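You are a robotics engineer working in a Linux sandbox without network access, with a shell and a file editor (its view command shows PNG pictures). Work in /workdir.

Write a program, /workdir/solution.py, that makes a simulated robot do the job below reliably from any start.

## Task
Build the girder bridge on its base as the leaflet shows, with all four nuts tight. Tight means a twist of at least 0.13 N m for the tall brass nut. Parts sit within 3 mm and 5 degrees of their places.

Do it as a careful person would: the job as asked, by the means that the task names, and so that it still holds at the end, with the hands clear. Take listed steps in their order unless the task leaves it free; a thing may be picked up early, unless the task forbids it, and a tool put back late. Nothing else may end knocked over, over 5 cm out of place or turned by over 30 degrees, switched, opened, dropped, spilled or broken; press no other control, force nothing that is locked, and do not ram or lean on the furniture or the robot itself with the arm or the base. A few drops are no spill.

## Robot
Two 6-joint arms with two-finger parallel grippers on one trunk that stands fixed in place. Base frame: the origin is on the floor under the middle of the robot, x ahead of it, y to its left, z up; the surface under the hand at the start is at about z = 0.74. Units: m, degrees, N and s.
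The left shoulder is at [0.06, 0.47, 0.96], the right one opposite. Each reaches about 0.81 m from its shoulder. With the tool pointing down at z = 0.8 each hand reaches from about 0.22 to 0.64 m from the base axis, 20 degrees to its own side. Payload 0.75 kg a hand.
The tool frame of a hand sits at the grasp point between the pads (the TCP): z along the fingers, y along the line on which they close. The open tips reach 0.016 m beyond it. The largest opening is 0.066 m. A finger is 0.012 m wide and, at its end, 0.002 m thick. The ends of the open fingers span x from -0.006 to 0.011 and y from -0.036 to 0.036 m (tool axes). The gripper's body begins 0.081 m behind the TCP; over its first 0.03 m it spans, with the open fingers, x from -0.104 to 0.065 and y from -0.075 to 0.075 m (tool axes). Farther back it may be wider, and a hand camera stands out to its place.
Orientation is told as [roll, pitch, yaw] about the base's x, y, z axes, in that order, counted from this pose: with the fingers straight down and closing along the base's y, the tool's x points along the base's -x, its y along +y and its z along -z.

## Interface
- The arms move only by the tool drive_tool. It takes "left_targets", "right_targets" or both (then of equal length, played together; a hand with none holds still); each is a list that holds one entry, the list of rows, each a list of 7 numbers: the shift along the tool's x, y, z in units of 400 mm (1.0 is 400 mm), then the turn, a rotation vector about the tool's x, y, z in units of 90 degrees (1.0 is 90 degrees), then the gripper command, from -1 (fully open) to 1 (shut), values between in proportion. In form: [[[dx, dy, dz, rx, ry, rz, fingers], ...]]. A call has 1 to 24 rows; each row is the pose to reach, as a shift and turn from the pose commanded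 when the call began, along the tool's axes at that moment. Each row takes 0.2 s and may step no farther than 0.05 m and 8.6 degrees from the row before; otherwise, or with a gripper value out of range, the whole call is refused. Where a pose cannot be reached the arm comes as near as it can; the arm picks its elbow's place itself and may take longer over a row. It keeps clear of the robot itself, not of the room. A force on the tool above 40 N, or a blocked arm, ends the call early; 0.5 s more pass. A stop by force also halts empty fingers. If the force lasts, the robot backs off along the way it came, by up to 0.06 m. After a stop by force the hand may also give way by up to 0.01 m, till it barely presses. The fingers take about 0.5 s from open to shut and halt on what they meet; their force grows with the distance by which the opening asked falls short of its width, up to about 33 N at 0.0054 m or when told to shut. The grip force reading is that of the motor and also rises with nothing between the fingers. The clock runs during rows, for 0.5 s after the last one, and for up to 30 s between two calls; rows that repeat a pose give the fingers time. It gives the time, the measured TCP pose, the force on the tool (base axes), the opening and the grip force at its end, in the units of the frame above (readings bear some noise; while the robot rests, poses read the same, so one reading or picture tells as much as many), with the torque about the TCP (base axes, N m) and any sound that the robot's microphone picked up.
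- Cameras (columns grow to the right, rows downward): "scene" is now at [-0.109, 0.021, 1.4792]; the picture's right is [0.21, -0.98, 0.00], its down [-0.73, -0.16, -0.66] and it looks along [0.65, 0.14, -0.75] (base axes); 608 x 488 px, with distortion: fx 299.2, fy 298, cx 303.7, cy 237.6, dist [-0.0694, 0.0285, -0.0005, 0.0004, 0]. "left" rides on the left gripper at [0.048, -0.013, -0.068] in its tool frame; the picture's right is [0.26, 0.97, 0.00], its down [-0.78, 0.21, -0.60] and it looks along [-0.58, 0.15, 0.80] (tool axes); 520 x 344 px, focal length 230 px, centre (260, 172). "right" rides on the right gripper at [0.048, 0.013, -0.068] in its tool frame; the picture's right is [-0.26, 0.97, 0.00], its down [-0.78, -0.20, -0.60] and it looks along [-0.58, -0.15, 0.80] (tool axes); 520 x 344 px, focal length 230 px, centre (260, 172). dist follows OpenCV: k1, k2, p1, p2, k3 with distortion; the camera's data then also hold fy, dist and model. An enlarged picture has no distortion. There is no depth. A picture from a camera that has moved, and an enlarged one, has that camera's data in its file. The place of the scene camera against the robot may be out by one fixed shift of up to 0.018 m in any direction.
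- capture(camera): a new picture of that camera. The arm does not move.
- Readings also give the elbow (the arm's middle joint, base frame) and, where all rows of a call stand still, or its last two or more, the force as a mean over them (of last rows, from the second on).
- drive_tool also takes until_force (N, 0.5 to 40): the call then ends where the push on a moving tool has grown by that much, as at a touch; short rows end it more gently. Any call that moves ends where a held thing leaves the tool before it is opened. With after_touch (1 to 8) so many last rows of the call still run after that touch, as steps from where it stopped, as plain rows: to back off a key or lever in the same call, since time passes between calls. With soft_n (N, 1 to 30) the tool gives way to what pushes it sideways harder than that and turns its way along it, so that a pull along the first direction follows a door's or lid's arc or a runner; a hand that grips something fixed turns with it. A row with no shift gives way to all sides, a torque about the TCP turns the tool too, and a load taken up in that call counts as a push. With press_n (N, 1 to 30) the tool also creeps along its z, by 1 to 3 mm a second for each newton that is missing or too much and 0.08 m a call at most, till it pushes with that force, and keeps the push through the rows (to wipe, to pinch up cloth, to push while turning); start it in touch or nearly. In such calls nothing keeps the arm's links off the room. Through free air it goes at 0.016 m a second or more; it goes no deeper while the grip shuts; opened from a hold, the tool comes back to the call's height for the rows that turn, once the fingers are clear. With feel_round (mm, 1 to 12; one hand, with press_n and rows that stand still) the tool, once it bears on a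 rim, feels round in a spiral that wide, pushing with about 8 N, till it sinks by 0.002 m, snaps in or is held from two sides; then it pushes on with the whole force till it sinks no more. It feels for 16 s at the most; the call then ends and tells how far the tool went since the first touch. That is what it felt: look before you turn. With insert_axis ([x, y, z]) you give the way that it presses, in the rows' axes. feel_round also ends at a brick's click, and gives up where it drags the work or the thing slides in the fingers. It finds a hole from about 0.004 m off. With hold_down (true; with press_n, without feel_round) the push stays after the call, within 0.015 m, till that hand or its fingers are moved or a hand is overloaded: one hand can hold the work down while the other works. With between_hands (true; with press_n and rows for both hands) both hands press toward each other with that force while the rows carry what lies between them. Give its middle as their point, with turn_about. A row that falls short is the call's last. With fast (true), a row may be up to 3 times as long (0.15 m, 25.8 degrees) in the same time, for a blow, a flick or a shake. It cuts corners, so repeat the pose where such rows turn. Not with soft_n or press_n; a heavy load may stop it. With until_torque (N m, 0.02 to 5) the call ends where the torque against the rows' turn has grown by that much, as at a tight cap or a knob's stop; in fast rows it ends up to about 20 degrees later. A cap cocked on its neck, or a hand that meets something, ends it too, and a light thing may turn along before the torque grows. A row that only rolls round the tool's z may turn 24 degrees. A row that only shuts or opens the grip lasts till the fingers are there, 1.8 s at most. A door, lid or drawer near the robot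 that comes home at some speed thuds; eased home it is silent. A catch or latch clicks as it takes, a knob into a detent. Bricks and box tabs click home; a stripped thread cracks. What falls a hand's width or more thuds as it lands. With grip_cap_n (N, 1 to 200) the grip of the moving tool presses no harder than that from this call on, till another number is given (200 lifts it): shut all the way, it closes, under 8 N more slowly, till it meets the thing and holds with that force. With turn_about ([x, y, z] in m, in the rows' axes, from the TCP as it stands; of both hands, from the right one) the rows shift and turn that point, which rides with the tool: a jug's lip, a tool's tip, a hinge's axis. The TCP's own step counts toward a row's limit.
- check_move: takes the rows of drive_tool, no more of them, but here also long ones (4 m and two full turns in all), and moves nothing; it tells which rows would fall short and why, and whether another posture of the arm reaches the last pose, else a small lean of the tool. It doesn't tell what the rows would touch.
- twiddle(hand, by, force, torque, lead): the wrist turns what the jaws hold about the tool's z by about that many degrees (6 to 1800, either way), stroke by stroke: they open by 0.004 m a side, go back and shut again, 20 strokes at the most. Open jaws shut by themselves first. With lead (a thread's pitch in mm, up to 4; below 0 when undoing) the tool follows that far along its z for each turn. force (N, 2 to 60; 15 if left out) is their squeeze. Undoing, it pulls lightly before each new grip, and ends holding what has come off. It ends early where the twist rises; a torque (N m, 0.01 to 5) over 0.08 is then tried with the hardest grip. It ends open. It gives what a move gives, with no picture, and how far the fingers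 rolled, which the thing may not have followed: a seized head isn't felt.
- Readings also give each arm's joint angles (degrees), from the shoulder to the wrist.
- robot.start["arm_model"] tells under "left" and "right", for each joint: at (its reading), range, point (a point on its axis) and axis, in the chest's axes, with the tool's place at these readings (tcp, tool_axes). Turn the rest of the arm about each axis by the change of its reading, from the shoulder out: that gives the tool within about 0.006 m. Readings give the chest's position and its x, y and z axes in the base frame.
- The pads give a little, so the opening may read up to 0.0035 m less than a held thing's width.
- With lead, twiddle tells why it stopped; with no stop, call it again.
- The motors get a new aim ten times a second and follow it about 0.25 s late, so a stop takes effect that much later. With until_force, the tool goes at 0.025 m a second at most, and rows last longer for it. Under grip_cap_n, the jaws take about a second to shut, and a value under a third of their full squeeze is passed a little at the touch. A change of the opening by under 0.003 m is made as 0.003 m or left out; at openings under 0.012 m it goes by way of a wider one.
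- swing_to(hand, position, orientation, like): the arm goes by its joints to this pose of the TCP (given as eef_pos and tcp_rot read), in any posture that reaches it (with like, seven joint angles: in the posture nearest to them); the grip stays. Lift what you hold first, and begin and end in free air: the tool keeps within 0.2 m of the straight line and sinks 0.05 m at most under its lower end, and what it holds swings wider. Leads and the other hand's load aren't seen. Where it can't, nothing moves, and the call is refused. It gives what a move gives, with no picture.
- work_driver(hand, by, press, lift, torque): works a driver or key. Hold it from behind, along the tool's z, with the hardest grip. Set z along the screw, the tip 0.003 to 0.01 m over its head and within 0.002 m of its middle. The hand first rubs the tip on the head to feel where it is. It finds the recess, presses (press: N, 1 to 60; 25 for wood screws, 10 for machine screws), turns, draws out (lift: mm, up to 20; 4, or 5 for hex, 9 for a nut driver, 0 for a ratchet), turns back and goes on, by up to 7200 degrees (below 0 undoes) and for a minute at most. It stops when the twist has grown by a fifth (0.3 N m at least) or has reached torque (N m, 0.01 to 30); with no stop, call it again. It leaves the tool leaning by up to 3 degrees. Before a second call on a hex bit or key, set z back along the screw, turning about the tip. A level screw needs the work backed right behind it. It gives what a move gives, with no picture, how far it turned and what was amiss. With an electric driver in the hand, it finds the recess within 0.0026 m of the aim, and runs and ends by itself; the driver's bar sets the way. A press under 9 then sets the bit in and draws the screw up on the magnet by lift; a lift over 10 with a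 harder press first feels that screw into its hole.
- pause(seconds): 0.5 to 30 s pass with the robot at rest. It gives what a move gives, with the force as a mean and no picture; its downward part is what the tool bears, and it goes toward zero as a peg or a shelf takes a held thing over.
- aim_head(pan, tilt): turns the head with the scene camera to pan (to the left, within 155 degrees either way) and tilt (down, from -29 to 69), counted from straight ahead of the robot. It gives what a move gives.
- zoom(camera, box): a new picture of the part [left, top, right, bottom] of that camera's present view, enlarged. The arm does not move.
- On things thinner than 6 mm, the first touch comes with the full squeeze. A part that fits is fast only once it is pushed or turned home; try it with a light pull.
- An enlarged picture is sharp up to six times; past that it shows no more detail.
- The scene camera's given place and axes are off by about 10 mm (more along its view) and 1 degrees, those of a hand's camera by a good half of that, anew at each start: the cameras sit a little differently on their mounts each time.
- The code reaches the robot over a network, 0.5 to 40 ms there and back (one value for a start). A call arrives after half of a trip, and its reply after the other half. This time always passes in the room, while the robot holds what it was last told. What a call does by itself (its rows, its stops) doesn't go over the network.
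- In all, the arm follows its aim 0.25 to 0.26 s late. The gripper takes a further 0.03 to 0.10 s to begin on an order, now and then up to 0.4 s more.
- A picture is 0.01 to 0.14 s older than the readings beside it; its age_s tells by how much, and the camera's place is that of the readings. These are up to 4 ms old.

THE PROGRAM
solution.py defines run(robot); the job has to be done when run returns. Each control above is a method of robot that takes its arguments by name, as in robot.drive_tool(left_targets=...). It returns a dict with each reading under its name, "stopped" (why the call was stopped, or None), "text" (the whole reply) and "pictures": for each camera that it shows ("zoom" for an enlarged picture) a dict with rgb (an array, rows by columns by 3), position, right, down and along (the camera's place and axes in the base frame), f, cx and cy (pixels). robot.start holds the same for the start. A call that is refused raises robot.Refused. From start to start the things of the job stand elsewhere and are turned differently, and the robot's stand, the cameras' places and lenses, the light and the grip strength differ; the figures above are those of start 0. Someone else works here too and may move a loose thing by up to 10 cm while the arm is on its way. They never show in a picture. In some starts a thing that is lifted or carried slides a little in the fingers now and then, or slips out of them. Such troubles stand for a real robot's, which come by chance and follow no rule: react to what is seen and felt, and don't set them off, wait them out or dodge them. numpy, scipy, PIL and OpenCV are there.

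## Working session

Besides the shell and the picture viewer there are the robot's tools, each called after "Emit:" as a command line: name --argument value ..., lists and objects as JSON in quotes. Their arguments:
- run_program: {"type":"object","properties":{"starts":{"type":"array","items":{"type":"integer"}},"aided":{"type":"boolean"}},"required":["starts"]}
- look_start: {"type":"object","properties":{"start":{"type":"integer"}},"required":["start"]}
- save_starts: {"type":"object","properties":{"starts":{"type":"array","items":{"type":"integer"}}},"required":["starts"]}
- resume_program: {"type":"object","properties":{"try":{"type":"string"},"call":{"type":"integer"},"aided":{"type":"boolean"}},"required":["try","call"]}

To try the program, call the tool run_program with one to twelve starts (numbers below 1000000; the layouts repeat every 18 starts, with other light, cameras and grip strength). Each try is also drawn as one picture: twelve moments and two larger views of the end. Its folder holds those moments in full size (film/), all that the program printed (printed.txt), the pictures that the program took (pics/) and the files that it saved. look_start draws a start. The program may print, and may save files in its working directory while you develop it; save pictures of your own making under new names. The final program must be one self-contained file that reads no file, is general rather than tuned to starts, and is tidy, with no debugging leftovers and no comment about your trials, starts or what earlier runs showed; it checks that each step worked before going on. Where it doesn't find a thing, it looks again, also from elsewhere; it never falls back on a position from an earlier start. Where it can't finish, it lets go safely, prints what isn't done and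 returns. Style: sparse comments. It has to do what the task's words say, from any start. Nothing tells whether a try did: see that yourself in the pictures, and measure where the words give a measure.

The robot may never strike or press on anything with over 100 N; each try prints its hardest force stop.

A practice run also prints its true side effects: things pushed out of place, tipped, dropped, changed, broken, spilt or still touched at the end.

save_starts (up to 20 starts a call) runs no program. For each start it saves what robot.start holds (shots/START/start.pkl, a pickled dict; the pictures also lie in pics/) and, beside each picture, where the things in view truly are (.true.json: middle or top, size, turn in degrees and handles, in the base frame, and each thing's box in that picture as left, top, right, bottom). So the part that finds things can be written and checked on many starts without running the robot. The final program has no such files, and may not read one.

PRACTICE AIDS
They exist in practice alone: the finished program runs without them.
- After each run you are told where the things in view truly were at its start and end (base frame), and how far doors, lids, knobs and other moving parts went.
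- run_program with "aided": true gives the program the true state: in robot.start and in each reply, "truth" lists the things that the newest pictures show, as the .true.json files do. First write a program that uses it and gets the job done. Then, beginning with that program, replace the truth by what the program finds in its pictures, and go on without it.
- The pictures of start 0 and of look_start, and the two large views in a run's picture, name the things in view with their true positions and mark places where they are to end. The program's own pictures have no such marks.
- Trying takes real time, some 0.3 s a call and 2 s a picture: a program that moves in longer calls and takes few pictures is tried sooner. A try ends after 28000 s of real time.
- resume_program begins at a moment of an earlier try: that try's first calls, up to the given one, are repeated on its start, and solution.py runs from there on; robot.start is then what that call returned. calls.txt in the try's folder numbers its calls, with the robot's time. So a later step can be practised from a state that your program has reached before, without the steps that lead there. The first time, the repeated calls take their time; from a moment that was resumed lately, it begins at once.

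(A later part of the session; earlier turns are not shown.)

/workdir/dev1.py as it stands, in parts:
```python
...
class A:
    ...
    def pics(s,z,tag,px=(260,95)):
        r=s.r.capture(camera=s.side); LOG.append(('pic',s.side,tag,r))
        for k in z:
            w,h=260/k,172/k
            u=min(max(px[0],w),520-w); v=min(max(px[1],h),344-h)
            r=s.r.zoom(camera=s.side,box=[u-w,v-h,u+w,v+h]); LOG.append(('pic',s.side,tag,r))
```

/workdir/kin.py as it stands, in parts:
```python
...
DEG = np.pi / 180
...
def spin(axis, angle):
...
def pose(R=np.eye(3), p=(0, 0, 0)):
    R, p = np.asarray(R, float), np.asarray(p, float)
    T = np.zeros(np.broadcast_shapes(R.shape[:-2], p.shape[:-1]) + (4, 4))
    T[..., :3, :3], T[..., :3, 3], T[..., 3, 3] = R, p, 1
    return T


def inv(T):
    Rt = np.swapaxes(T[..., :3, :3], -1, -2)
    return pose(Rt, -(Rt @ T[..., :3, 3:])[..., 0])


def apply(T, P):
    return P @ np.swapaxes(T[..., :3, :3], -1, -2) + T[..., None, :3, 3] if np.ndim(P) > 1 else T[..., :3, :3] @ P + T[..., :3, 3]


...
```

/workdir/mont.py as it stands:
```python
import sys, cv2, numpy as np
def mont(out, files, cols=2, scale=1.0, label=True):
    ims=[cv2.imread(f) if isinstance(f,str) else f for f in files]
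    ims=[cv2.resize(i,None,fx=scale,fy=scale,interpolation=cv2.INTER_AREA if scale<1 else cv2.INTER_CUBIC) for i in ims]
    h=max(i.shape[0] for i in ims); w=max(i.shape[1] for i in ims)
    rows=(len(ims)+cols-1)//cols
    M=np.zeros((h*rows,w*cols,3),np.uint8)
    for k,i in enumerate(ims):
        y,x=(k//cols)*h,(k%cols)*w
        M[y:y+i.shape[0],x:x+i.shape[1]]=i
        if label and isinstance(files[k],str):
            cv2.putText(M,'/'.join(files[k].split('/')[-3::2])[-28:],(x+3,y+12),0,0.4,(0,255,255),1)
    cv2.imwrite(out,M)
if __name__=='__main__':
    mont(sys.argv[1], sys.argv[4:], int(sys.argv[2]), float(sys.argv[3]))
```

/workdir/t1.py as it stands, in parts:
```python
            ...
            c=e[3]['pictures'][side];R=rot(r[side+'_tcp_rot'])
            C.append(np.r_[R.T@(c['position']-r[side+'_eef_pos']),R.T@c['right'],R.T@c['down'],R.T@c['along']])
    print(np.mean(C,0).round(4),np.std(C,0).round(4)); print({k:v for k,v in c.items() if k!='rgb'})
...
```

View /workdir/v/a.png

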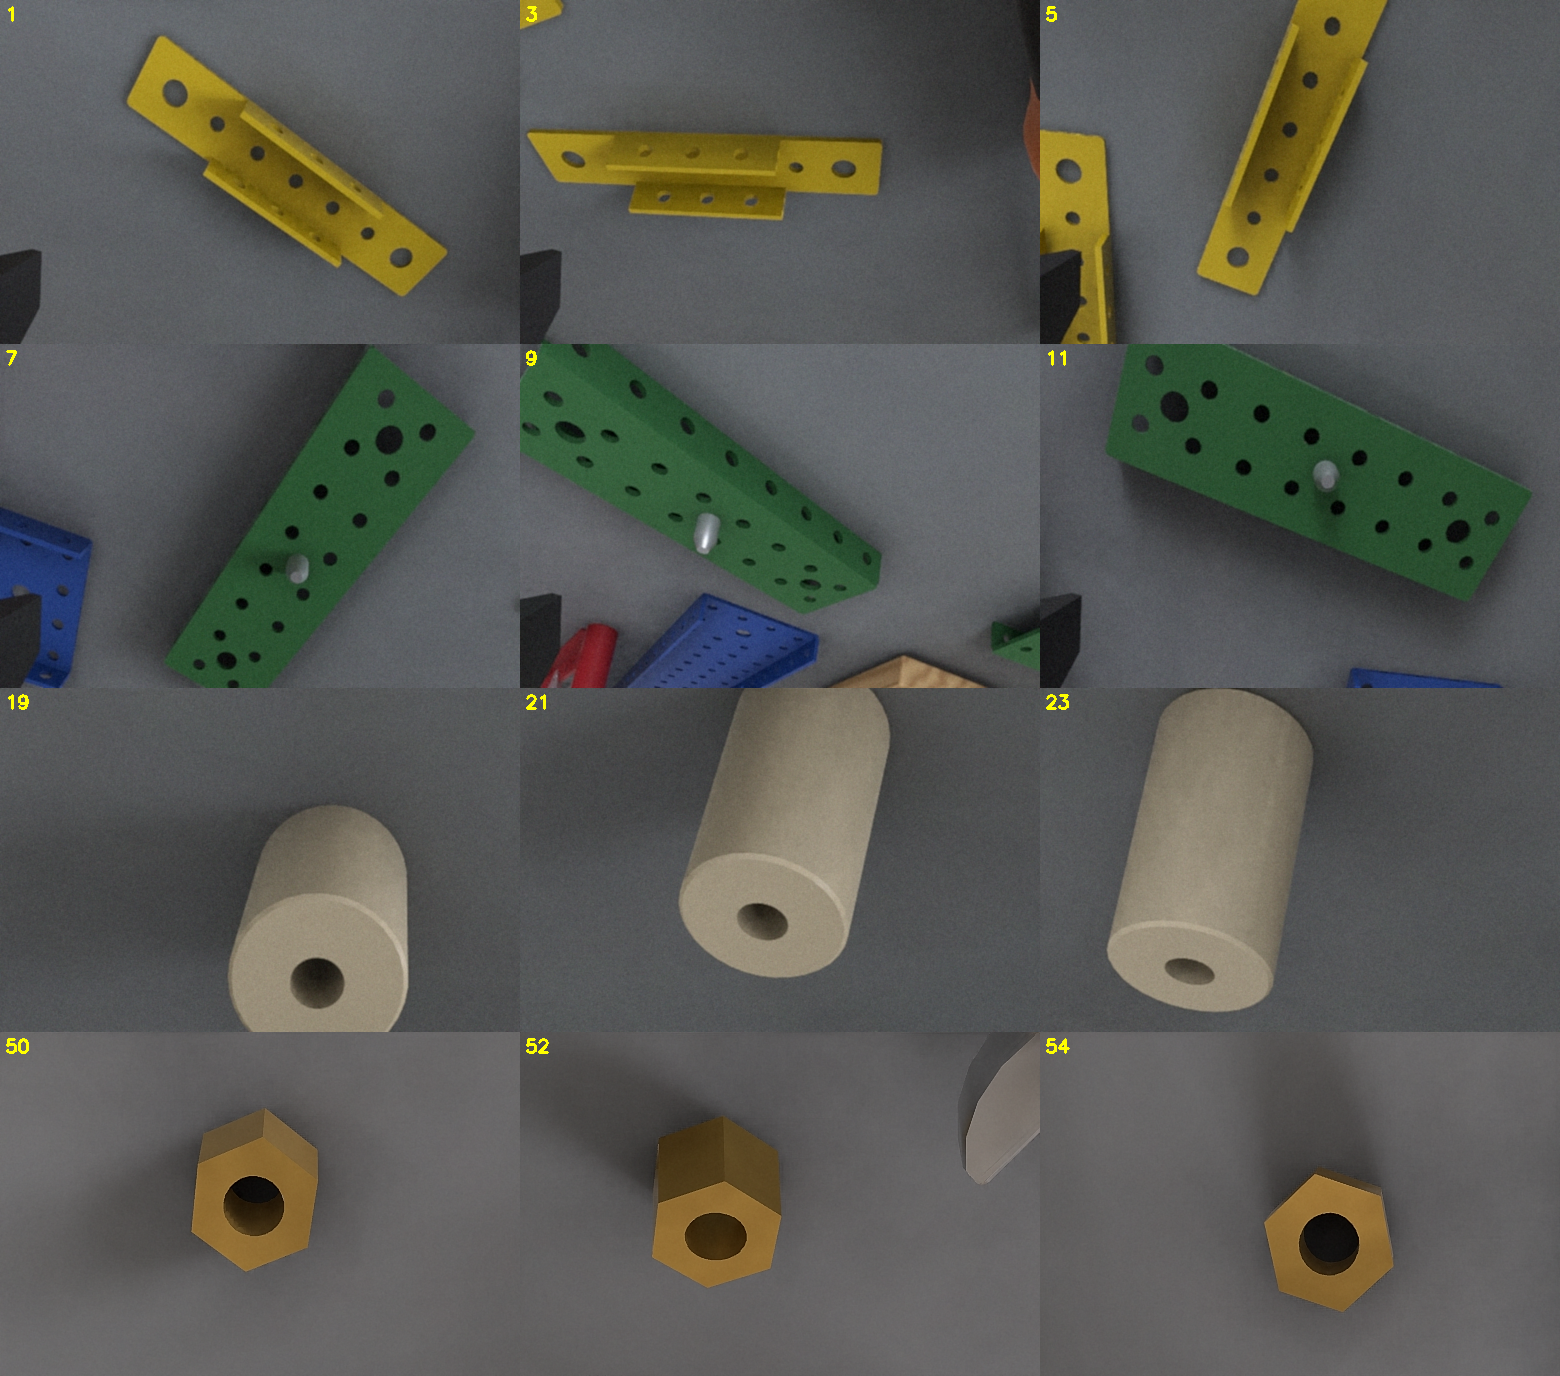

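View /workdir/v/b.png

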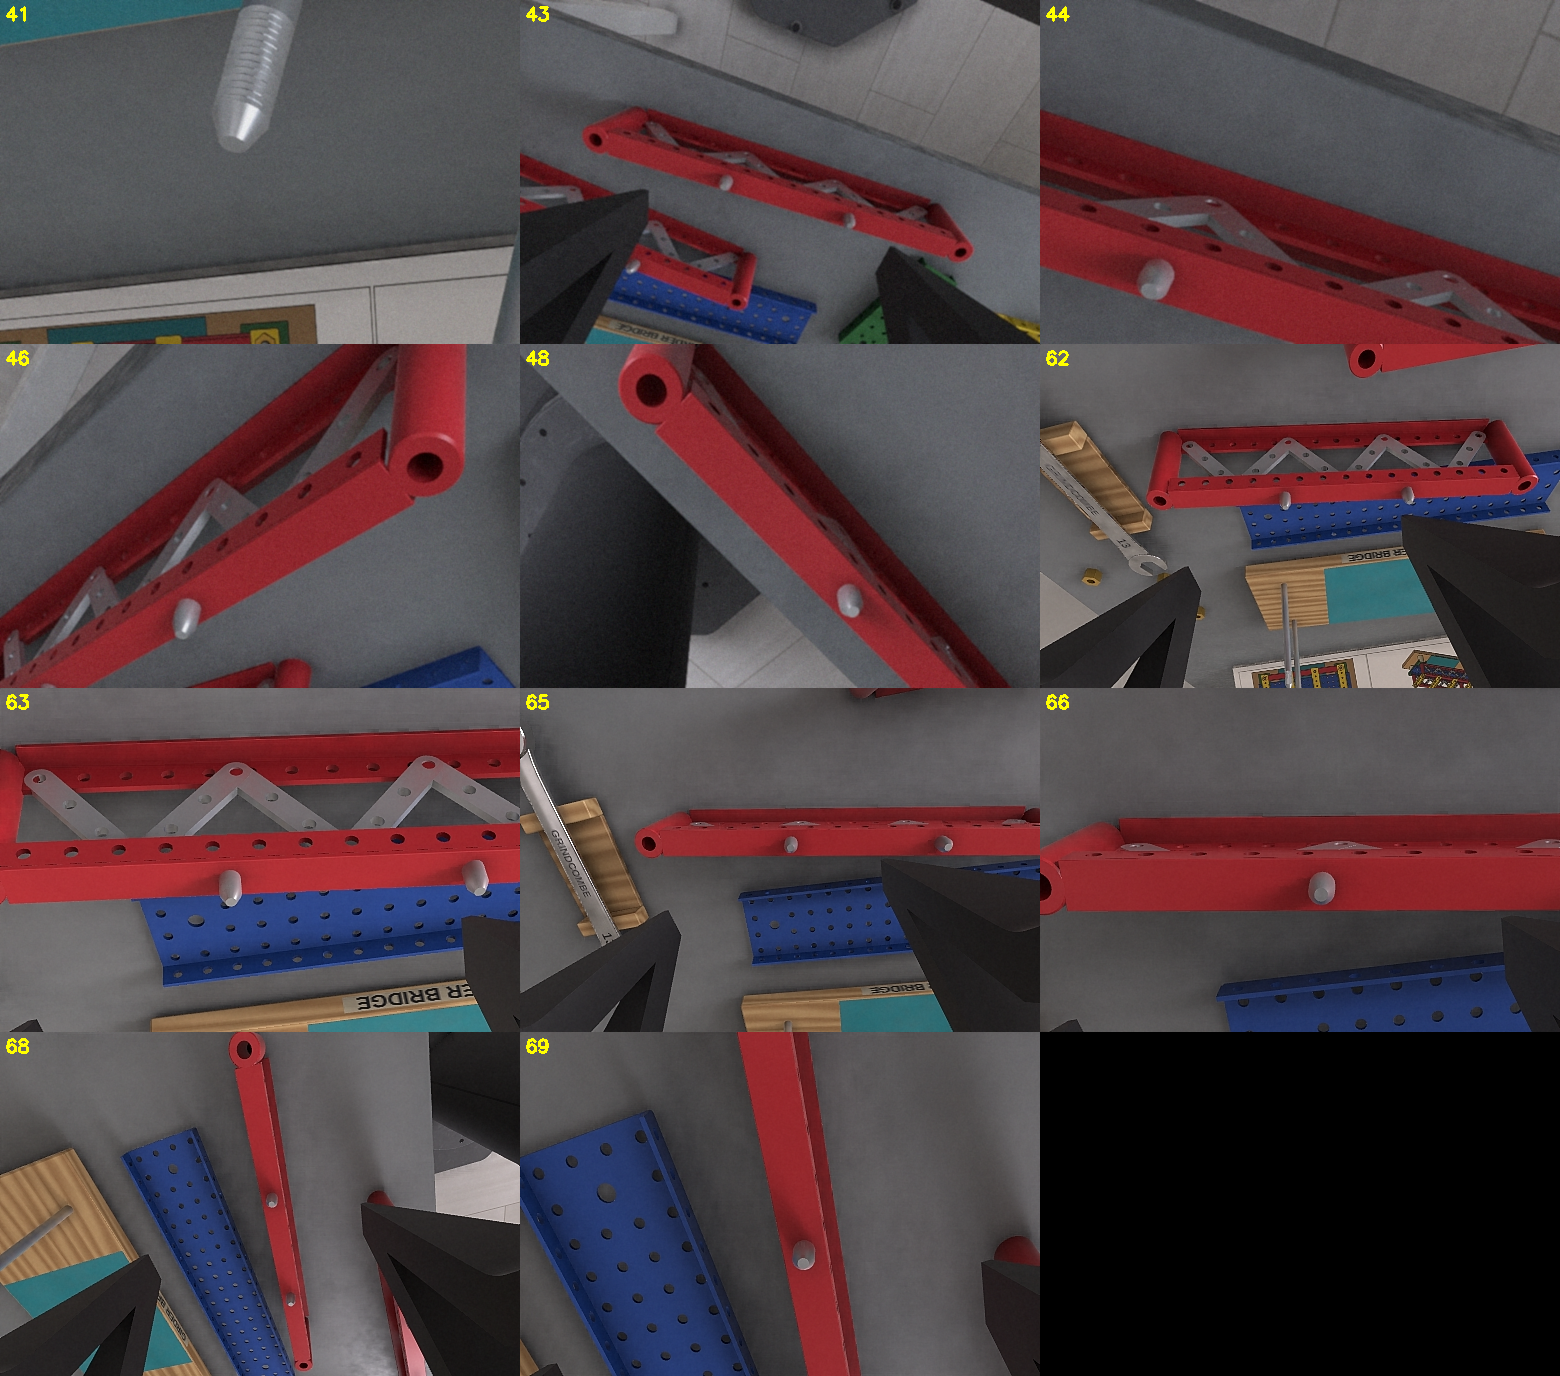

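View /workdir/v/c.png

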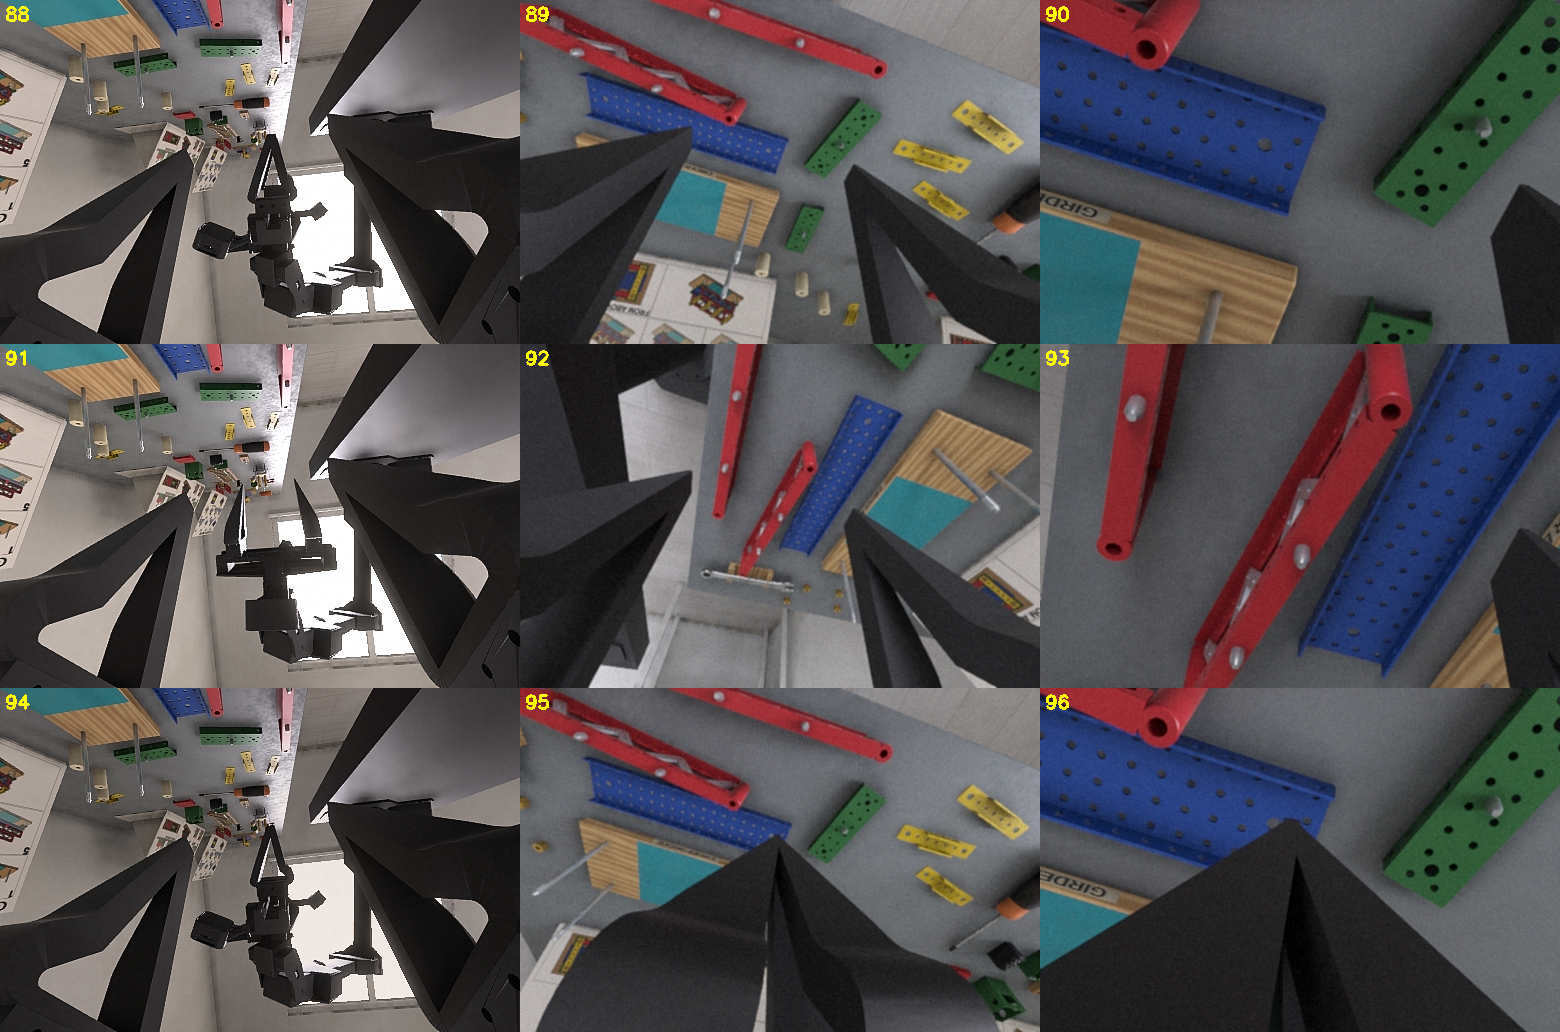

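```bash
cd /workdir; cat > t3.py <<'EOF'
import json,cv2,numpy as np,pickle
def chroma(im):
    L=np.log(im.astype(np.float32)+8)
    return np.stack([(L[...,0]-L[...,2])/2**.5,(L[...,0]+L[...,2]-2*L[...,1])/6**.5],-1)
res={}
W=[]
for s in range(18):
    d=pickle.load(open(f'shots/{s}/start.pkl','rb'))
    for c in ('scene','left','right'):
        im=d['pictures'][c]['rgb']; ch=chroma(cv2.GaussianBlur(im,(0,0),0.6))
        T=json.load(open(f'shots/{s}/pics/000_{c}.true.json'))['things']
        m=np.zeros(im.shape[:2],bool)
        for t in T:
            if 'box' in t: b=t['box']; m[max(b[1]-8,0):b[3]+8,max(b[0]-8,0):b[2]+8]=1
        m&=(np.linalg.norm(ch,axis=2)<0.25)&(im.mean(2)>60)
        if m.sum()<50: continue
        wb=np.median(ch[m],0); W.append((s,c,wb.round(2),int(np.median(im[m]))))
        for t in T:
            if 'box' not in t: continue
            b=t['box']; x=(ch[b[1]:b[3],b[0]:b[2]]-wb).reshape(-1,2)
            if len(x)<20: continue
            n=np.linalg.norm(x,axis=1); v=np.median(x[n>=np.percentile(n,80)],0)
            res.setdefault(t['name'],[]).append((np.degrees(np.arctan2(v[1],v[0])),np.linalg.norm(v)))
for k,v in res.items():
    v=np.array(v); print(k,len(v),'hue',np.percentile(v[:,0],[5,25,50,75,95]).round(0),'sat',np.percentile(v[:,1],[5,25,50,75,95]).round(2))
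print([(s,c[0],tuple(w.tolist()),b) for s,c,w,b in W][:0]); A=np.array([w[2] for w in W]); print(A.min(0),A.max(0),A.std(0), min(w[3] for w in W), max(w[3] for w in W))
P=pickle.load(open('geo.pkl','rb'))
for i,pts in ((13,[(300,260),(120,230),(470,290),(300,345),(70,105),(400,150),(280,400)]),(50,[(290,160),(220,120),(290,120),(400,100)]),(52,[(170,130),(230,120),(200,170)]),(19,[(320,160),(280,240),(100,100)])):
    ch=chroma(cv2.GaussianBlur(P[i][3]['rgb'],(0,0),2))
    print(i,[(np.round(np.degrees(np.arctan2(ch[v,u,1],ch[v,u,0]))),np.round(np.linalg.norm(ch[v,u]),2)) for u,v in pts])
EOF
python3 t3.py | sed 's/np.float32//g'
```

```text
bridge base 54 hue [-174. -155. -154. -153.   -8.] sat [0.29 0.55 0.64 0.66 0.69]
cream pier 144 hue [-15. -13. -12. -11. -10.] sat [0.17 0.19 0.2  0.21 0.25]
green cross girder 90 hue [-97. -96. -96. -95. -94.] sat [0.35 0.38 0.4  0.41 0.43]
blue bridge deck 54 hue [ 35. 171. 172. 173. 174.] sat [0.65 0.67 0.7  0.73 0.77]
red side truss 99 hue [33. 33. 34. 34. 35.] sat [0.8  0.85 0.87 0.9  0.96]
yellow top tie 164 hue [-24. -24. -23. -23. -22.] sat [0.86 0.94 1.   1.05 1.17]
tall brass nut 50 hue [-16. -16. -15. -14. -12.] sat [0.49 0.56 0.6  0.63 0.68]
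[]
[-0.09 -0.04] [0.14 0.01] [0.04814138 0.01229635] 85 166
13 [((-153.0), (0.64)), ((19.0), (0.04)), ((-5.0), (0.41)), ((-5.0), (0.16)), ((-8.0), (0.21)), ((30.0), (0.01)), ((167.0), (0.5))]
50 [((-15.0), (0.69)), ((-13.0), (0.5)), ((-12.0), (0.5)), ((30.0), (0.01))]
52 [((-15.0), (0.69)), ((-15.0), (0.61)), ((-14.0), (0.69))]
19 [((-11.0), (0.15)), ((-11.0), (0.15)), ((150.0), (0.03))]
```

```bash
cd /workdir; cat > vis.py <<'EOF'
from kin import *
import cv2
from scipy.spatial import ConvexHull

MM = 0.001
# hue (degrees), hue tolerance, least and most saturation in white-balanced log-chroma
COLOURS = {
    'teal': (-154, 22, 0.22, 2.0), 'wood': (-6, 16, 0.2, 0.75), 'cream': (-12, 28, 0.085, 0.33),
    'green': (-96, 24, 0.14, 2.0), 'blue': (172, 18, 0.25, 2.0), 'red': (34, 16, 0.3, 2.0),
    'yellow': (-23, 13, 0.5, 3.0), 'brass': (-15, 14, 0.27, 1.0), 'steel': None, 'dark': None}
NAMES = list(COLOURS)
OPPONENT = np.array([[1, 0, -1], [1, -2, 1]]) / np.sqrt([[2], [6]])


def box(x, y, z):
    x, y = [v if np.ndim(v) else (-v / 2, v / 2) for v in (x, y)]
    return np.array([(i, j, k) for i in x for j in y for k in z], float)


def lathe(rings, at=(0, 0), n=24):
    a = np.arange(n) * 2 * np.pi / n
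    grow = 2 / np.sqrt(3) if n == 6 else 1 + (np.pi / n) ** 2 / 4
    return np.array([(at[0] + grow * d / 2 * np.cos(t), at[1] + grow * d / 2 * np.sin(t), z) for d, z in rings for t in a])


class Shape:
    """Convex solids (vertices in mm, colour) with holes (solid, x, y, z0, z1, diameter), cut into short edges."""

    def __init__(self, solids, holes=(), step=2.0):
        rows, planes, self.first = [], [], []
        for i, (V, colour) in enumerate(solids):
            hull = ConvexHull(V)
            eq = hull.equations
            self.first.append(sum(map(len, planes)))
            planes.append(np.unique(eq.round(6), axis=0))
            for f, (tri, near) in enumerate(zip(hull.simplices, hull.neighbors)):
                for j, g in enumerate(near):
                    bend = eq[f, :3] @ eq[g, :3]
                    if g > f and bend < 0.9999:
                        a, b = V[np.delete(tri, j)]
                        n = int(np.linalg.norm(b - a) / step) + 1
                        rows += [(*(a + (b - a) * (k + 0.5) / n), *(b - a) / n, *eq[f, :3], *eq[g, :3], 0, bend < 0.6, i)
                                 for k in range(n)]
        for i, x, y, z0, z1, d in holes:
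            for t in np.arange(12) * np.pi / 6:
                c, s = np.cos(t), np.sin(t)
                rows += [(x + c * d / 2, y + s * d / 2, z, -s * d / 4, c * d / 4, 0, 0, 0, up, -c, -s, 0,
                          (z1 - z0) / d, z1 - z0 > d, i) for z, up in ((z0, -1), (z1, 1))]
        E = np.array(rows, float)
        self.at, self.along, self.n1, self.n2 = E[:, :3] * MM, E[:, 3:6] * MM, E[:, 6:9], E[:, 9:12]
        self.depth, self.crease, self.owner = E[:, 12], E[:, 13] > 0, E[:, 14].astype(int)
        self.colour = np.array([NAMES.index(c) for _, c in solids])[self.owner]
        self.lot = np.arange(len(E)) * 0.6180339887 % 1
        self.planes = (np.vstack(planes) * [1, 1, 1, MM]).astype(np.float32)
        self.corners = np.vstack([V for V, _ in solids]) * MM
        self.low, self.high = self.corners.min(0), self.corners.max(0)
        self.middle = (self.low + self.high) / 2

    def hides(self, P, eye, margin):
        """For each point and solid: does the solid stand between the point and the eye?"""
        N, d = self.planes[:, :3].T, self.planes[:, 3] - np.float32(margin)
        a, b = P.astype(np.float32) @ N + d, eye.astype(np.float32) @ N + d
        with np.errstate(divide='ignore', invalid='ignore'):
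            t = a / (a - b)
        enter = np.maximum.reduceat(np.where(a > 0, np.where(b > 0, 2, t), 0), self.first, axis=1)
        leave = np.minimum.reduceat(np.where(b > 0, t, 1), self.first, axis=1)
        return enter < leave


def chroma(rgb):
    return np.log(rgb + 8) @ OPPONENT.T.astype(np.float32)


class Picture:
    def __init__(self, data, grey=None):
        self.f, self.centre = data['f'], np.array([data['cx'], data['cy']]) - 0.5
        U, _, V = np.linalg.svd(np.array([data['right'], data['down'], data['along']]).T)
        self.told = pose(U @ V, data['position'])
        self.rgb = cv2.GaussianBlur(np.asarray(data['rgb'], np.float32), (0, 0), 0.7)
        self.size = np.array(self.rgb.shape[1::-1])
        tint = chroma(self.rgb)
        if grey is None:
            pale = tint[::3, ::3][self.rgb[::3, ::3].mean(2) > 55]
            grey = np.zeros(2)
            for width in (0.25, 0.1, 0.05):
                near = pale[np.linalg.norm(pale - grey, axis=1) < width]
                grey = np.median(near, 0) if len(near) > 50 else grey
        self.grey = grey
        tint = tint - np.float32(grey)
        self.hue, self.sat = np.degrees(np.arctan2(tint[..., 1], tint[..., 0])), np.hypot(tint[..., 0], tint[..., 1])
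        self.maps = {}

    def likeness(self, name):
        if name not in self.maps:
            if COLOURS[name]:
                hue, tol, least, most = COLOURS[name]
                m = 1 / (1 + (((self.hue - hue + 180) % 360 - 180) / tol) ** 4)
                m *= np.clip((self.sat / least - 0.6) / 0.8, 0, 1) * np.clip((1.2 - self.sat / most) / 0.4, 0, 1)
            else:
                m = np.clip((0.22 - self.sat) / 0.1, 0, 1)
            self.maps[name] = m.astype(np.float32)
        return self.maps[name]

    def project(self, P):
        return self.f * P[..., :2] / np.maximum(P[..., 2:], 1e-3) + self.centre

    def rays(self, uv):
        return np.concatenate([(np.asarray(uv) - self.centre) / self.f, np.ones(np.shape(uv)[:-1] + (1,))], -1)

    def edges(self, uv, normal, colour, outline, reach):
        """The three likeliest edges along each normal: offsets (px) and scores."""
        s = np.arange(-reach - 4, reach + 5, dtype=np.float32)
        grid = (uv[:, None] + s[:, None] * normal[:, None]).astype(np.float32)
        side = normal[:, None, ::-1].astype(np.float32) * np.float32([1.3, -1.3])
        rgb = sum(cv2.remap(self.rgb, grid + k * side, None, cv2.INTER_LINEAR, borderMode=cv2.BORDER_REPLICATE) for k in (-1, 0, 1)) / 3
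        d = rgb[:, 2:] - rgb[:, :-2]
        slope = np.sqrt(d.mean(2) ** 2 + 2 * ((d @ OPPONENT.T.astype(np.float32)) ** 2).sum(2))
        like = np.zeros(grid.shape[:2], np.float32)
        for c in np.unique(colour):
            like[colour == c] = cv2.remap(self.likeness(NAMES[c]), grid[colour == c], None, cv2.INTER_LINEAR, borderMode=cv2.BORDER_REPLICATE)
        g, before, after = slope[:, 3:-3], slope[:, 2:-4], slope[:, 4:-2]
        inner = np.maximum(like[:, 2:-6], like[:, 1:-7])
        outer = np.minimum(like[:, 6:-2], like[:, 7:-1])
        plain = (colour >= NAMES.index('steel'))[:, None]
        strength = g / (g + 0.12 * rgb[:, 4:-4].mean(2) + 2)
        score = strength * inner * np.where(outline[:, None] & ~plain, 1 - outer, 0.5) * (g >= before) * (g > after) * (strength > 0.2)
        best = np.argsort(-score, 1)[:, :3]
        g, before, after, score = (np.take_along_axis(v, best, 1) for v in (g, before, after, score))
        return best - reach + np.clip((after - before) / (2 * (2 * g - before - after) + 1e-6), -0.5, 0.5), score


def chain(poses, links):
    T = np.eye(4)
    for link in links:
        T = T @ (poses[link] if isinstance(link, str) else link)
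    return T


def offset(T):
    return np.r_[T[:3, 3], Rot.from_matrix(T[:3, :3]).as_rotvec()]


def nudge(d):
    return pose(Rot.from_rotvec(d[3:]).as_matrix(), d[:3])


def visible(pic, cam, shape, T, screens, spacing=5.0):
    """Edge samples of a shape that the camera should see: index, pixel, outward normal, outline flag."""
    M = inv(cam) @ T
    eye = inv(M)[:3, 3]
    v = eye - shape.at
    far = np.linalg.norm(v, axis=1)
    a, b = (shape.n1 * v).sum(1) / far, (shape.n2 * v).sum(1) / far
    outline = (a * b < 0) & ((a > 0) | (-a * b >= shape.depth * (1 - a * a)))
    i = np.flatnonzero(outline | (shape.crease & (a > 0.15) & (b > 0.15)))
    P = apply(M, shape.at[i])
    uv = pic.project(P)
    t = pic.project(P + 0.01 * shape.along[i] @ M[:3, :3].T) - uv
    length = 100 * np.linalg.norm(t, axis=1)
    keep = (P[:, 2] > 0.02) & np.all((uv > 4) & (uv < pic.size - 5), 1) & (shape.lot[i] * spacing < length)
    i, P, uv, t = i[keep], P[keep], uv[keep], t[keep]
    hidden = shape.hides(shape.at[i], eye, -0.1 * MM)
    hidden[np.arange(len(i)), shape.owner[i]] = False
    keep = ~hidden.any(1)
    for other, To, margin in screens:
        if other is not shape or To is not T:
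            k = np.flatnonzero(keep)
            keep[k] = ~other.hides(apply(inv(To) @ T, shape.at[i[k]]), (inv(To) @ cam)[:3, 3], margin).any(1)
    i, P, uv, t = i[keep], P[keep], uv[keep], t[keep]
    normal = t[:, ::-1] * [1, -1] / np.linalg.norm(t, axis=1, keepdims=True)
    out = pic.project(P + 1e-4 * (shape.n1[i] + shape.n2[i]) @ M[:3, :3].T) - uv
    return i, uv, normal * np.where((out * normal).sum(1) < 0, -1, 1)[:, None], outline[i]


def fit(views, poses, free, search):
    """Moves the free poses till the shapes' edges lie on the pictures' edges.

    views: (picture, camera chain, {name: (shape, chain)} to match, [(shape, chain, margin)] that only hide).
    free: {pose name: six standard deviations of its prior, in its own axes}; search: radii (m), coarse to fine.
    Returns the poses, their covariances and, for each view and name, (samples, share of them that matched).
    """
    start, poses = poses, dict(poses)
    slot = {name: slice(6 * k, 6 * k + 6) for k, name in enumerate(free)}
    prior = 1 / np.concatenate([np.asarray(s, float) for s in free.values()] or [[]]) ** 2
    for radius in search:
        blocks, keys = [], []
        for n, (pic, links, bodies, screens) in enumerate(views):
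            cam = chain(poses, links)
            placed = {name: chain(poses, c) for name, (_, c) in bodies.items()}
            blinds = [(s, chain(poses, c), m) for s, c, m in screens] + [(bodies[k][0], T, -0.1 * MM) for k, T in placed.items()]
            for name, (shape, body) in bodies.items():
                i, uv, normal, outline = visible(pic, cam, shape, placed[name], blinds)
                if len(i) < 3:
                    continue
                X = apply(placed[name], shape.at[i])
                P = apply(inv(cam), X)
                reach = int(np.clip(pic.f * radius / np.median(P[:, 2]), 3, 60))
                found, score = pic.edges(uv, normal, shape.colour[i], outline, reach)
                pull = np.c_[normal, -(normal * P[:, :2]).sum(1) / P[:, 2]] * (pic.f / P[:, 2:]) @ cam[:3, :3].T
                J = np.zeros((len(i), len(prior)))
                for sign, c in ((1, body), (-1, links)):
                    for k, link in enumerate(c):
                        if isinstance(link, str) and link in slot:
                            W = chain(poses, c[:k + 1])
                            J[:, slot[link]] += sign * np.c_[pull @ W[:3, :3], np.cross(X - W[:3, 3], pull) @ W[:3, :3]]
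                sure = outline & (shape.colour[i] < NAMES.index('steel'))
                blocks.append((J, found, score, np.full(len(i), reach), np.full(len(i), 1 / (1 + len(i) / 60)), sure))
                keys += [(n, name)] * len(i)
        if not blocks:
            return poses, {name: np.diag(np.square(free[name])) for name in free}, {}
        J, found, score, reach, share, sure = (np.concatenate(v) for v in zip(*blocks))
        drift = np.concatenate([offset(inv(start[name]) @ poses[name]) for name in free] or [[]])
        step = np.zeros(len(prior))
        for shrink in (0.6, 0.6, 0.45, 0.35, 0.25, 0.2, 0.15, 0.15):
            width = np.maximum(reach * shrink, 0.7)[:, None]
            miss = found - (J @ step)[:, None]
            w = score * np.exp(-0.5 * (miss / width) ** 2)
            w /= w.sum(1, keepdims=True) + 0.15
            w *= share[:, None] / (0.7 * width) ** 2
            H = (J.T * w.sum(1)) @ J + np.diag(prior)
            step = np.linalg.solve(H, J.T @ (w * found).sum(1) - prior * drift)
        for name in free:
            poses[name] = poses[name] @ nudge(step[slot[name]])
    hit = ((np.abs(found - (J @ step)[:, None]) < 1.5) & (score > 0.1)).any(1)
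    tally = {}
    for key, h, s in zip(keys, hit, sure):
        tally.setdefault(key, []).append((h, s))
    for key, v in tally.items():
        h, s = np.array(v).T
        h = h[s] if s.any() else h
        tally[key] = (len(h), h.mean())
    C = np.linalg.inv(H)
    return poses, {name: C[slot[name], slot[name]] for name in free}, tally
EOF
cat > geo.py <<'EOF'
from vis import *
G=dict(
 tie=dict(L=95.25,W=19.05,t=1.5,fl=46.,H=12.,ft=1.5,d=4.2,D=7.,s=38.1),
 girder=dict(L=101.6,W=31.75,t=1.5,H=12.,d=4.2,D=7.,s=38.1,pd=5.,ph=21.,pc=17.5,pt=2.),
 deck=dict(L=241.3,W=50.8,t=1.5,H=12.,d=4.2,D=7.,s=101.6,row=12.7,x0=0.),
 truss=dict(s=101.6,td=14.,H=52.,D=6.8,cw=12.,ch=10.,cl=189.,fw=16.,ft=1.5,wt=2.,wh=12.,ps=33.87,pd=5.,ph=61.,pc=57.5,pt=2.),
 pier=dict(D=22.,H=36.,c=0.5,d=6.7),
 nut=dict(D=13.,H=10.,d=6.5),
 base=dict(L=270.,W=116.,H=12.,tl=115.,tw=114.,sx=101.6,sy=38.1,rd=6.,rh=117.,rc=112.,rt=2.5))
def make(k,g=None):
    g=type('g',(),g or G[k])
    if k=='tie':
        return Shape([(box(g.L,g.W,(0,g.t)),'yellow')]+[(box(g.fl,(s*g.W/2,s*(g.W/2-g.ft)),(0.2,g.H)),'yellow') for s in (-1,1)],
            [(0,12.7*i,0,0,g.t,g.d) for i in range(-2,3)]+[(0,s*g.s,0,0,g.t,g.D) for s in (-1,1)],1.5)
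    if k=='girder':
        return Shape([(box(g.L,g.W,(g.H-g.t,g.H)),'green')]+[(box(g.L,(s*g.W/2,s*(g.W/2-g.t)),(0,g.H-0.2)),'green') for s in (-1,1)]+[(lathe([(g.pd,g.H),(g.pd,g.pc),(g.pt,g.ph)],n=12),'steel')],
            [(0,12.7*(i+.5),6.35*s,g.H-g.t,g.H,g.d) for i in range(-4,4) for s in (-1,1)]+[(0,s*g.s,0,g.H-g.t,g.H,g.D) for s in (-1,1)])
    if k=='deck':
        return Shape([(box(g.L,g.W,(0,g.t)),'blue')]+[(box(g.L,(s*g.W/2,s*(g.W/2-g.t)),(0.2,g.H)),'blue') for s in (-1,1)],
            [(0,12.7*i+g.x0,g.row*j,0,g.t,g.D if j==0 and abs(i)==8 else g.d) for i in range(-9,10) for j in (-1,0,1)],3)
    if k=='truss':
        return Shape([(lathe([(g.td,0),(g.td,g.H)],(s*g.s,0)),'red') for s in (-1,1)]+[(box(g.cl,g.cw,(g.H-g.ch,g.H)),'red'),(box(g.cl,g.fw,(0,g.ft)),'red'),(box(g.cl,g.wt,(0.2,g.wh)),'red')]
            +[(lathe([(g.pd,g.H),(g.pd,g.pc),(g.pt,g.ph)],(s*g.ps,0),12),'steel') for s in (-1,1)],[(i,s*g.s,0,0,g.H,g.D) for i,s in enumerate((-1,1))],2.5)
    if k=='pier':
        return Shape([(lathe([(g.D-2*g.c,0),(g.D,g.c),(g.D,g.H-g.c),(g.D-2*g.c,g.H)],n=36),'cream')],[(0,0,0,0,g.H,g.d)],1.5)
    if k=='nut':
        return Shape([(lathe([(g.D,0),(g.D,g.H)],n=6),'brass')],[(0,0,0,0,g.H,g.d)],0.8)
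    if k=='base':
        return Shape([(box(g.L,g.W,(0,g.H)),'wood'),(box(g.tl,g.tw,(g.H,g.H+0.2)),'teal')]+[(lathe([(g.rd,g.H),(g.rd,g.rc),(g.rt,g.rh)],(a*g.sx,b*g.sy),16),'steel') for a in (-1,1) for b in (-1,1)],step=2.5)
def draw(pic,cam,items,screens=(),z=1,img=None):
    im=np.clip(pic.rgb,0,255).astype(np.uint8)[...,::-1].copy() if img is None else img
    if z!=1 and img is None: im=cv2.resize(im,None,fx=z,fy=z,interpolation=cv2.INTER_CUBIC)
    bl=list(screens)+[(s,T,-1e-4) for s,T in items]
    for s,T in items:
        i,uv,n,o=visible(pic,cam,s,T,bl,spacing=3)
        for (u,v),oo in zip(uv,o):
            cv2.circle(im,(int(((u+.5)*z-.5)*16),int(((v+.5)*z-.5)*16)),10,(255,0,255) if oo else (255,255,0),-1,cv2.LINE_AA,4)
    return im
EOF
cat > t4.py <<'EOF'
from geo import *
import pickle,time
from mont import mont
P=pickle.load(open('geo.pkl','rb'))
S={k:make(k) for k in G}
def on(x,y,yaw): return pose(spin(2,yaw*DEG),(x,y,0.74))
truth={'tie':[on(.406,.326,-105)],'girder':[on(.368,.154,-14)],'pier':[on(.559,.312,0)],'base':[on(.528,-.025,-90)],'tip':[on(.528,-.025,-90)],'nut':[on(.476,-.239,135)],'deck':[on(.413,-.025,-90)],'truss':[on(.284,.038,91),on(.352,-.072,83)]}
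groups=[]
for i,p in enumerate(P):
    if p[1] in truth:
        if p[2]!='zoom': groups.append([i])
        else: groups[-1].append(i)
out=[];ims=[]
for g in groups:
    k=P[g[0]][1]; T=truth[k][1 if k=='truss' and P[g[0]][2]=='right' else 0]; k='base' if k=='tip' else k
    full=Picture(P[g[0]][3]); pics=[full]+[Picture(P[i][3],full.grey) for i in g[1:]]
    t=time.time()
    po={'cam':full.told,'p':T}
    po,C,ta=fit([(full,('cam',),{'p':(S[k],('p',))},[])],po,{'p':[.01]*3+[.02]*3},[.03,.015,.008,.004])
    po,C,ta=fit([(p,('cam',),{'p':(S[k],('p',))},[]) for p in pics],po,{'p':[.01]*3+[.1]*3},[.004,.002,.001,.0005,.0005])
    cam=T@inv(po['p'])@full.told; d=offset(inv(full.told)@cam)
    print(g,k,{a:(b[0],round(b[1],2)) for a,b in ta.items()},'dp',((cam-full.told)[:3,3]*1e3).round(1),'dr',(full.told[:3,:3]@d[3:]/DEG).round(1),'%.2fs'%(time.time()-t))
    out.append((k,g,inv(full.told)@po['p'])); ims.append(draw(pics[1],full.told,[(S[k],po['p'])]))
pickle.dump(out,open('geofit.pkl','wb'))
mont('v/a.png',[ims[i] for i in (0,1,3,4,7,9,11,19,21,22,24,26)],3)
EOF
python3 t4.py | sed 's/np.float64//g'
```

```text
[0, 1] tie {(0, 'p'): (132, (0.84)), (1, 'p'): (300, (0.84))} dp [-5.6 -4.9 -3.6] dr [-3.4 -0.8  4.5] 0.06s
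[2, 3] tie {(0, 'p'): (127, (0.48)), (1, 'p'): (271, (0.4))} dp [ -8.3   6.  -18. ] dr [-2.6 -2.1  4.3] 0.05s
[4, 5] tie {(0, 'p'): (135, (0.84)), (1, 'p'): (251, (0.82))} dp [-5.4  6.8 -8.6] dr [-5.  -0.6  3.8] 0.05s
[6, 7] girder {(0, 'p'): (218, (0.71)), (1, 'p'): (380, (0.91))} dp [-5.9  5.5  2.5] dr [-9.1  2.3  4.5] 0.06s
[8, 9] girder {(0, 'p'): (176, (0.49)), (1, 'p'): (296, (0.46))} dp [-1.9 10.1 -3.7] dr [ 0.  -0.1  6.2] 0.06s
[10, 11] girder {(0, 'p'): (237, (0.76)), (1, 'p'): (401, (0.95))} dp [-11.6   3.7  -7.5] dr [-5.  -0.1  3.8] 0.06s
[18, 19] pier {(0, 'p'): (30, (0.93)), (1, 'p'): (95, (0.94))} dp [-10.2   3.9  -4.5] dr [-4.7 -1.8 -0.5] 0.04s
[20, 21] pier {(0, 'p'): (34, (0.91)), (1, 'p'): (104, (0.96))} dp [-3.6  8.5 -4.6] dr [-4.1 -2.   1.8] 0.04s
[22, 23] pier {(0, 'p'): (37, (0.95)), (1, 'p'): (120, (0.95))} dp [11.9 16.7 -5.8] dr [-1.5 -1.5 -1. ] 0.04s
[24, 25] base {(0, 'p'): (135, (0.6)), (1, 'p'): (225, (0.54))} dp [-2.3  3.7  6. ] dr [-4.6  1.8  4.7] 0.10s
[26, 27] base {(0, 'p'): (152, (0.6)), (1, 'p'): (227, (0.57))} dp [-8.4 -0.3 -8.3] dr [-5.9  0.2  3.3] 0.10s
[28, 29] base {(0, 'p'): (183, (0.66)), (1, 'p'): (295, (0.72))} dp [-12.8  -1.9  -6.1] dr [-5.6  2.2  1.6] 0.10s
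[30, 31] base {(0, 'p'): (125, (0.62)), (1, 'p'): (197, (0.57))} dp [ 0.1 -6.   4.6] dr [-3.2  1.1  2.6] 0.08s
[32, 33] base {(0, 'p'): (175, (0.7)), (1, 'p'): (283, (0.59))} dp [-18.3   0.2 -16.3] dr [-5.5 -1.6  2.3] 0.10s
[34, 35] base {(0, 'p'): (125, (0.65)), (1, 'p'): (203, (0.66))} dp [-0.8 -1.4  5.4] dr [-3.6  1.3  4.7] 0.09s
[36, 37] base {(0, 'p'): (148, (0.7)), (1, 'p'): (242, (0.67))} dp [-14.5   1.5 -10.8] dr [-5.4  2.1  1. ] 0.14s
[38, 39] base {(0, 'p'): (140, (0.68)), (1, 'p'): (224, (0.6))} dp [-0.3 -4.3  9.4] dr [-3.7  1.9  4.1] 0.10s
[40, 41] base {(0, 'p'): (107, (0.6)), (1, 'p'): (52, (0.5))} dp [-2.2 -0.2  0.4] dr [-4.7  1.   4.4] 0.10s
[42, 43, 44] truss {(0, 'p'): (262, (0.61)), (1, 'p'): (390, (0.61)), (2, 'p'): (218, (0.67))} dp [-13.4  -5.5   3.2] dr [-4.8  2.2  2.9] 0.11s
[45, 46] truss {(0, 'p'): (223, (0.72)), (1, 'p'): (375, (0.63))} dp [-8.3 -1.4 -2.5] dr [-4.6  1.3  4.1] 0.06s
[47, 48] truss {(0, 'p'): (155, (0.54)), (1, 'p'): (194, (0.71))} dp [-3.8  2.3 -4.3] dr [-5.2  0.9  3.2] 0.06s
[49, 50] nut {(0, 'p'): (22, (0.91)), (1, 'p'): (81, (0.98))} dp [ 5.6 25.1  6.9] dr [ -2.8  -0.6 -22.7] 0.04s
[51, 52] nut {(0, 'p'): (21, (1.0)), (1, 'p'): (92, (0.87))} dp [-37.6  36.5   5.2] dr [ -4.4  -1.3 -22.6] 0.04s
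[53, 54] nut {(0, 'p'): (19, (1.0)), (1, 'p'): (76, (0.87))} dp [-3.   8.2 14.5] dr [ -4.    0.3 -22.8] 0.04s
[55, 56, 57] deck {(0, 'p'): (455, (0.53)), (1, 'p'): (536, (0.45)), (2, 'p'): (511, (0.32))} dp [-3.6  3.4  7. ] dr [-1.9 -1.4  5.7] 0.12s
[58, 59, 60] deck {(0, 'p'): (323, (0.49)), (1, 'p'): (463, (0.47)), (2, 'p'): (356, (0.32))} dp [ 2.9 -3.2 10.2] dr [-2.7 -1.9  6.4] 0.10s
[61, 62, 63] truss {(0, 'p'): (230, (0.83)), (1, 'p'): (342, (0.83)), (2, 'p'): (260, (0.84))} dp [-9.9 -1.3  5.4] dr [-2.4 -2.2  7.3] 0.10s
[64, 65, 66] truss {(0, 'p'): (209, (0.68)), (1, 'p'): (249, (0.71)), (2, 'p'): (184, (0.71))} dp [-6.4 -2.1  5.7] dr [-0.9 -2.1  6.6] 0.09s
[67, 68, 69] truss {(0, 'p'): (140, (0.87)), (1, 'p'): (180, (0.85)), (2, 'p'): (91, (1.0))} dp [ 22.8  27.8 -35.5] dr [-0.6  2.   6.8] 0.07s
[70, 71] base {(0, 'p'): (160, (0.56)), (1, 'p'): (255, (0.65))} dp [-7.9 -1.6  3.8] dr [-3.4 -3.2  5. ] 0.08s
[72, 73] base {(0, 'p'): (142, (0.67)), (1, 'p'): (225, (0.6))} dp [-0.5 -6.2 12.1] dr [-4.8 -1.5  6.3] 0.10s
[74, 75] base {(0, 'p'): (163, (0.57)), (1, 'p'): (246, (0.55))} dp [-11.   -6.1  -4.2] dr [-4.2 -4.4  6.5] 0.13s
[76, 77] base {(0, 'p'): (176, (0.64)), (1, 'p'): (287, (0.67))} dp [-12.1  -1.2  -0.5] dr [-4.1 -3.5  6.3] 0.10s
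[78, 79] base {(0, 'p'): (127, (0.56)), (1, 'p'): (204, (0.58))} dp [ 3.9 -9.4  3.2] dr [-2.3 -2.8  5.2] 0.09s
[80, 81] base {(0, 'p'): (163, (0.53)), (1, 'p'): (256, (0.61))} dp [11.9 -8.1 28.6] dr [-2.6  2.1  6.5] 0.08s
[82, 83] base {(0, 'p'): (138, (0.68)), (1, 'p'): (216, (0.58))} dp [ 3.1 -4.  11.1] dr [-5.  -2.1  5.9] 0.09s
[84, 85] base {(0, 'p'): (140, (0.64)), (1, 'p'): (232, (0.69))} dp [-4.5 -8.   1.1] dr [-3.9 -3.4  5.9] 0.08s
[86, 87] base {(0, 'p'): (135, (0.67)), (1, 'p'): (217, (0.62))} dp [-9.8 -2.6  0.3] dr [-4.  -3.6  5.9] 0.09s
```

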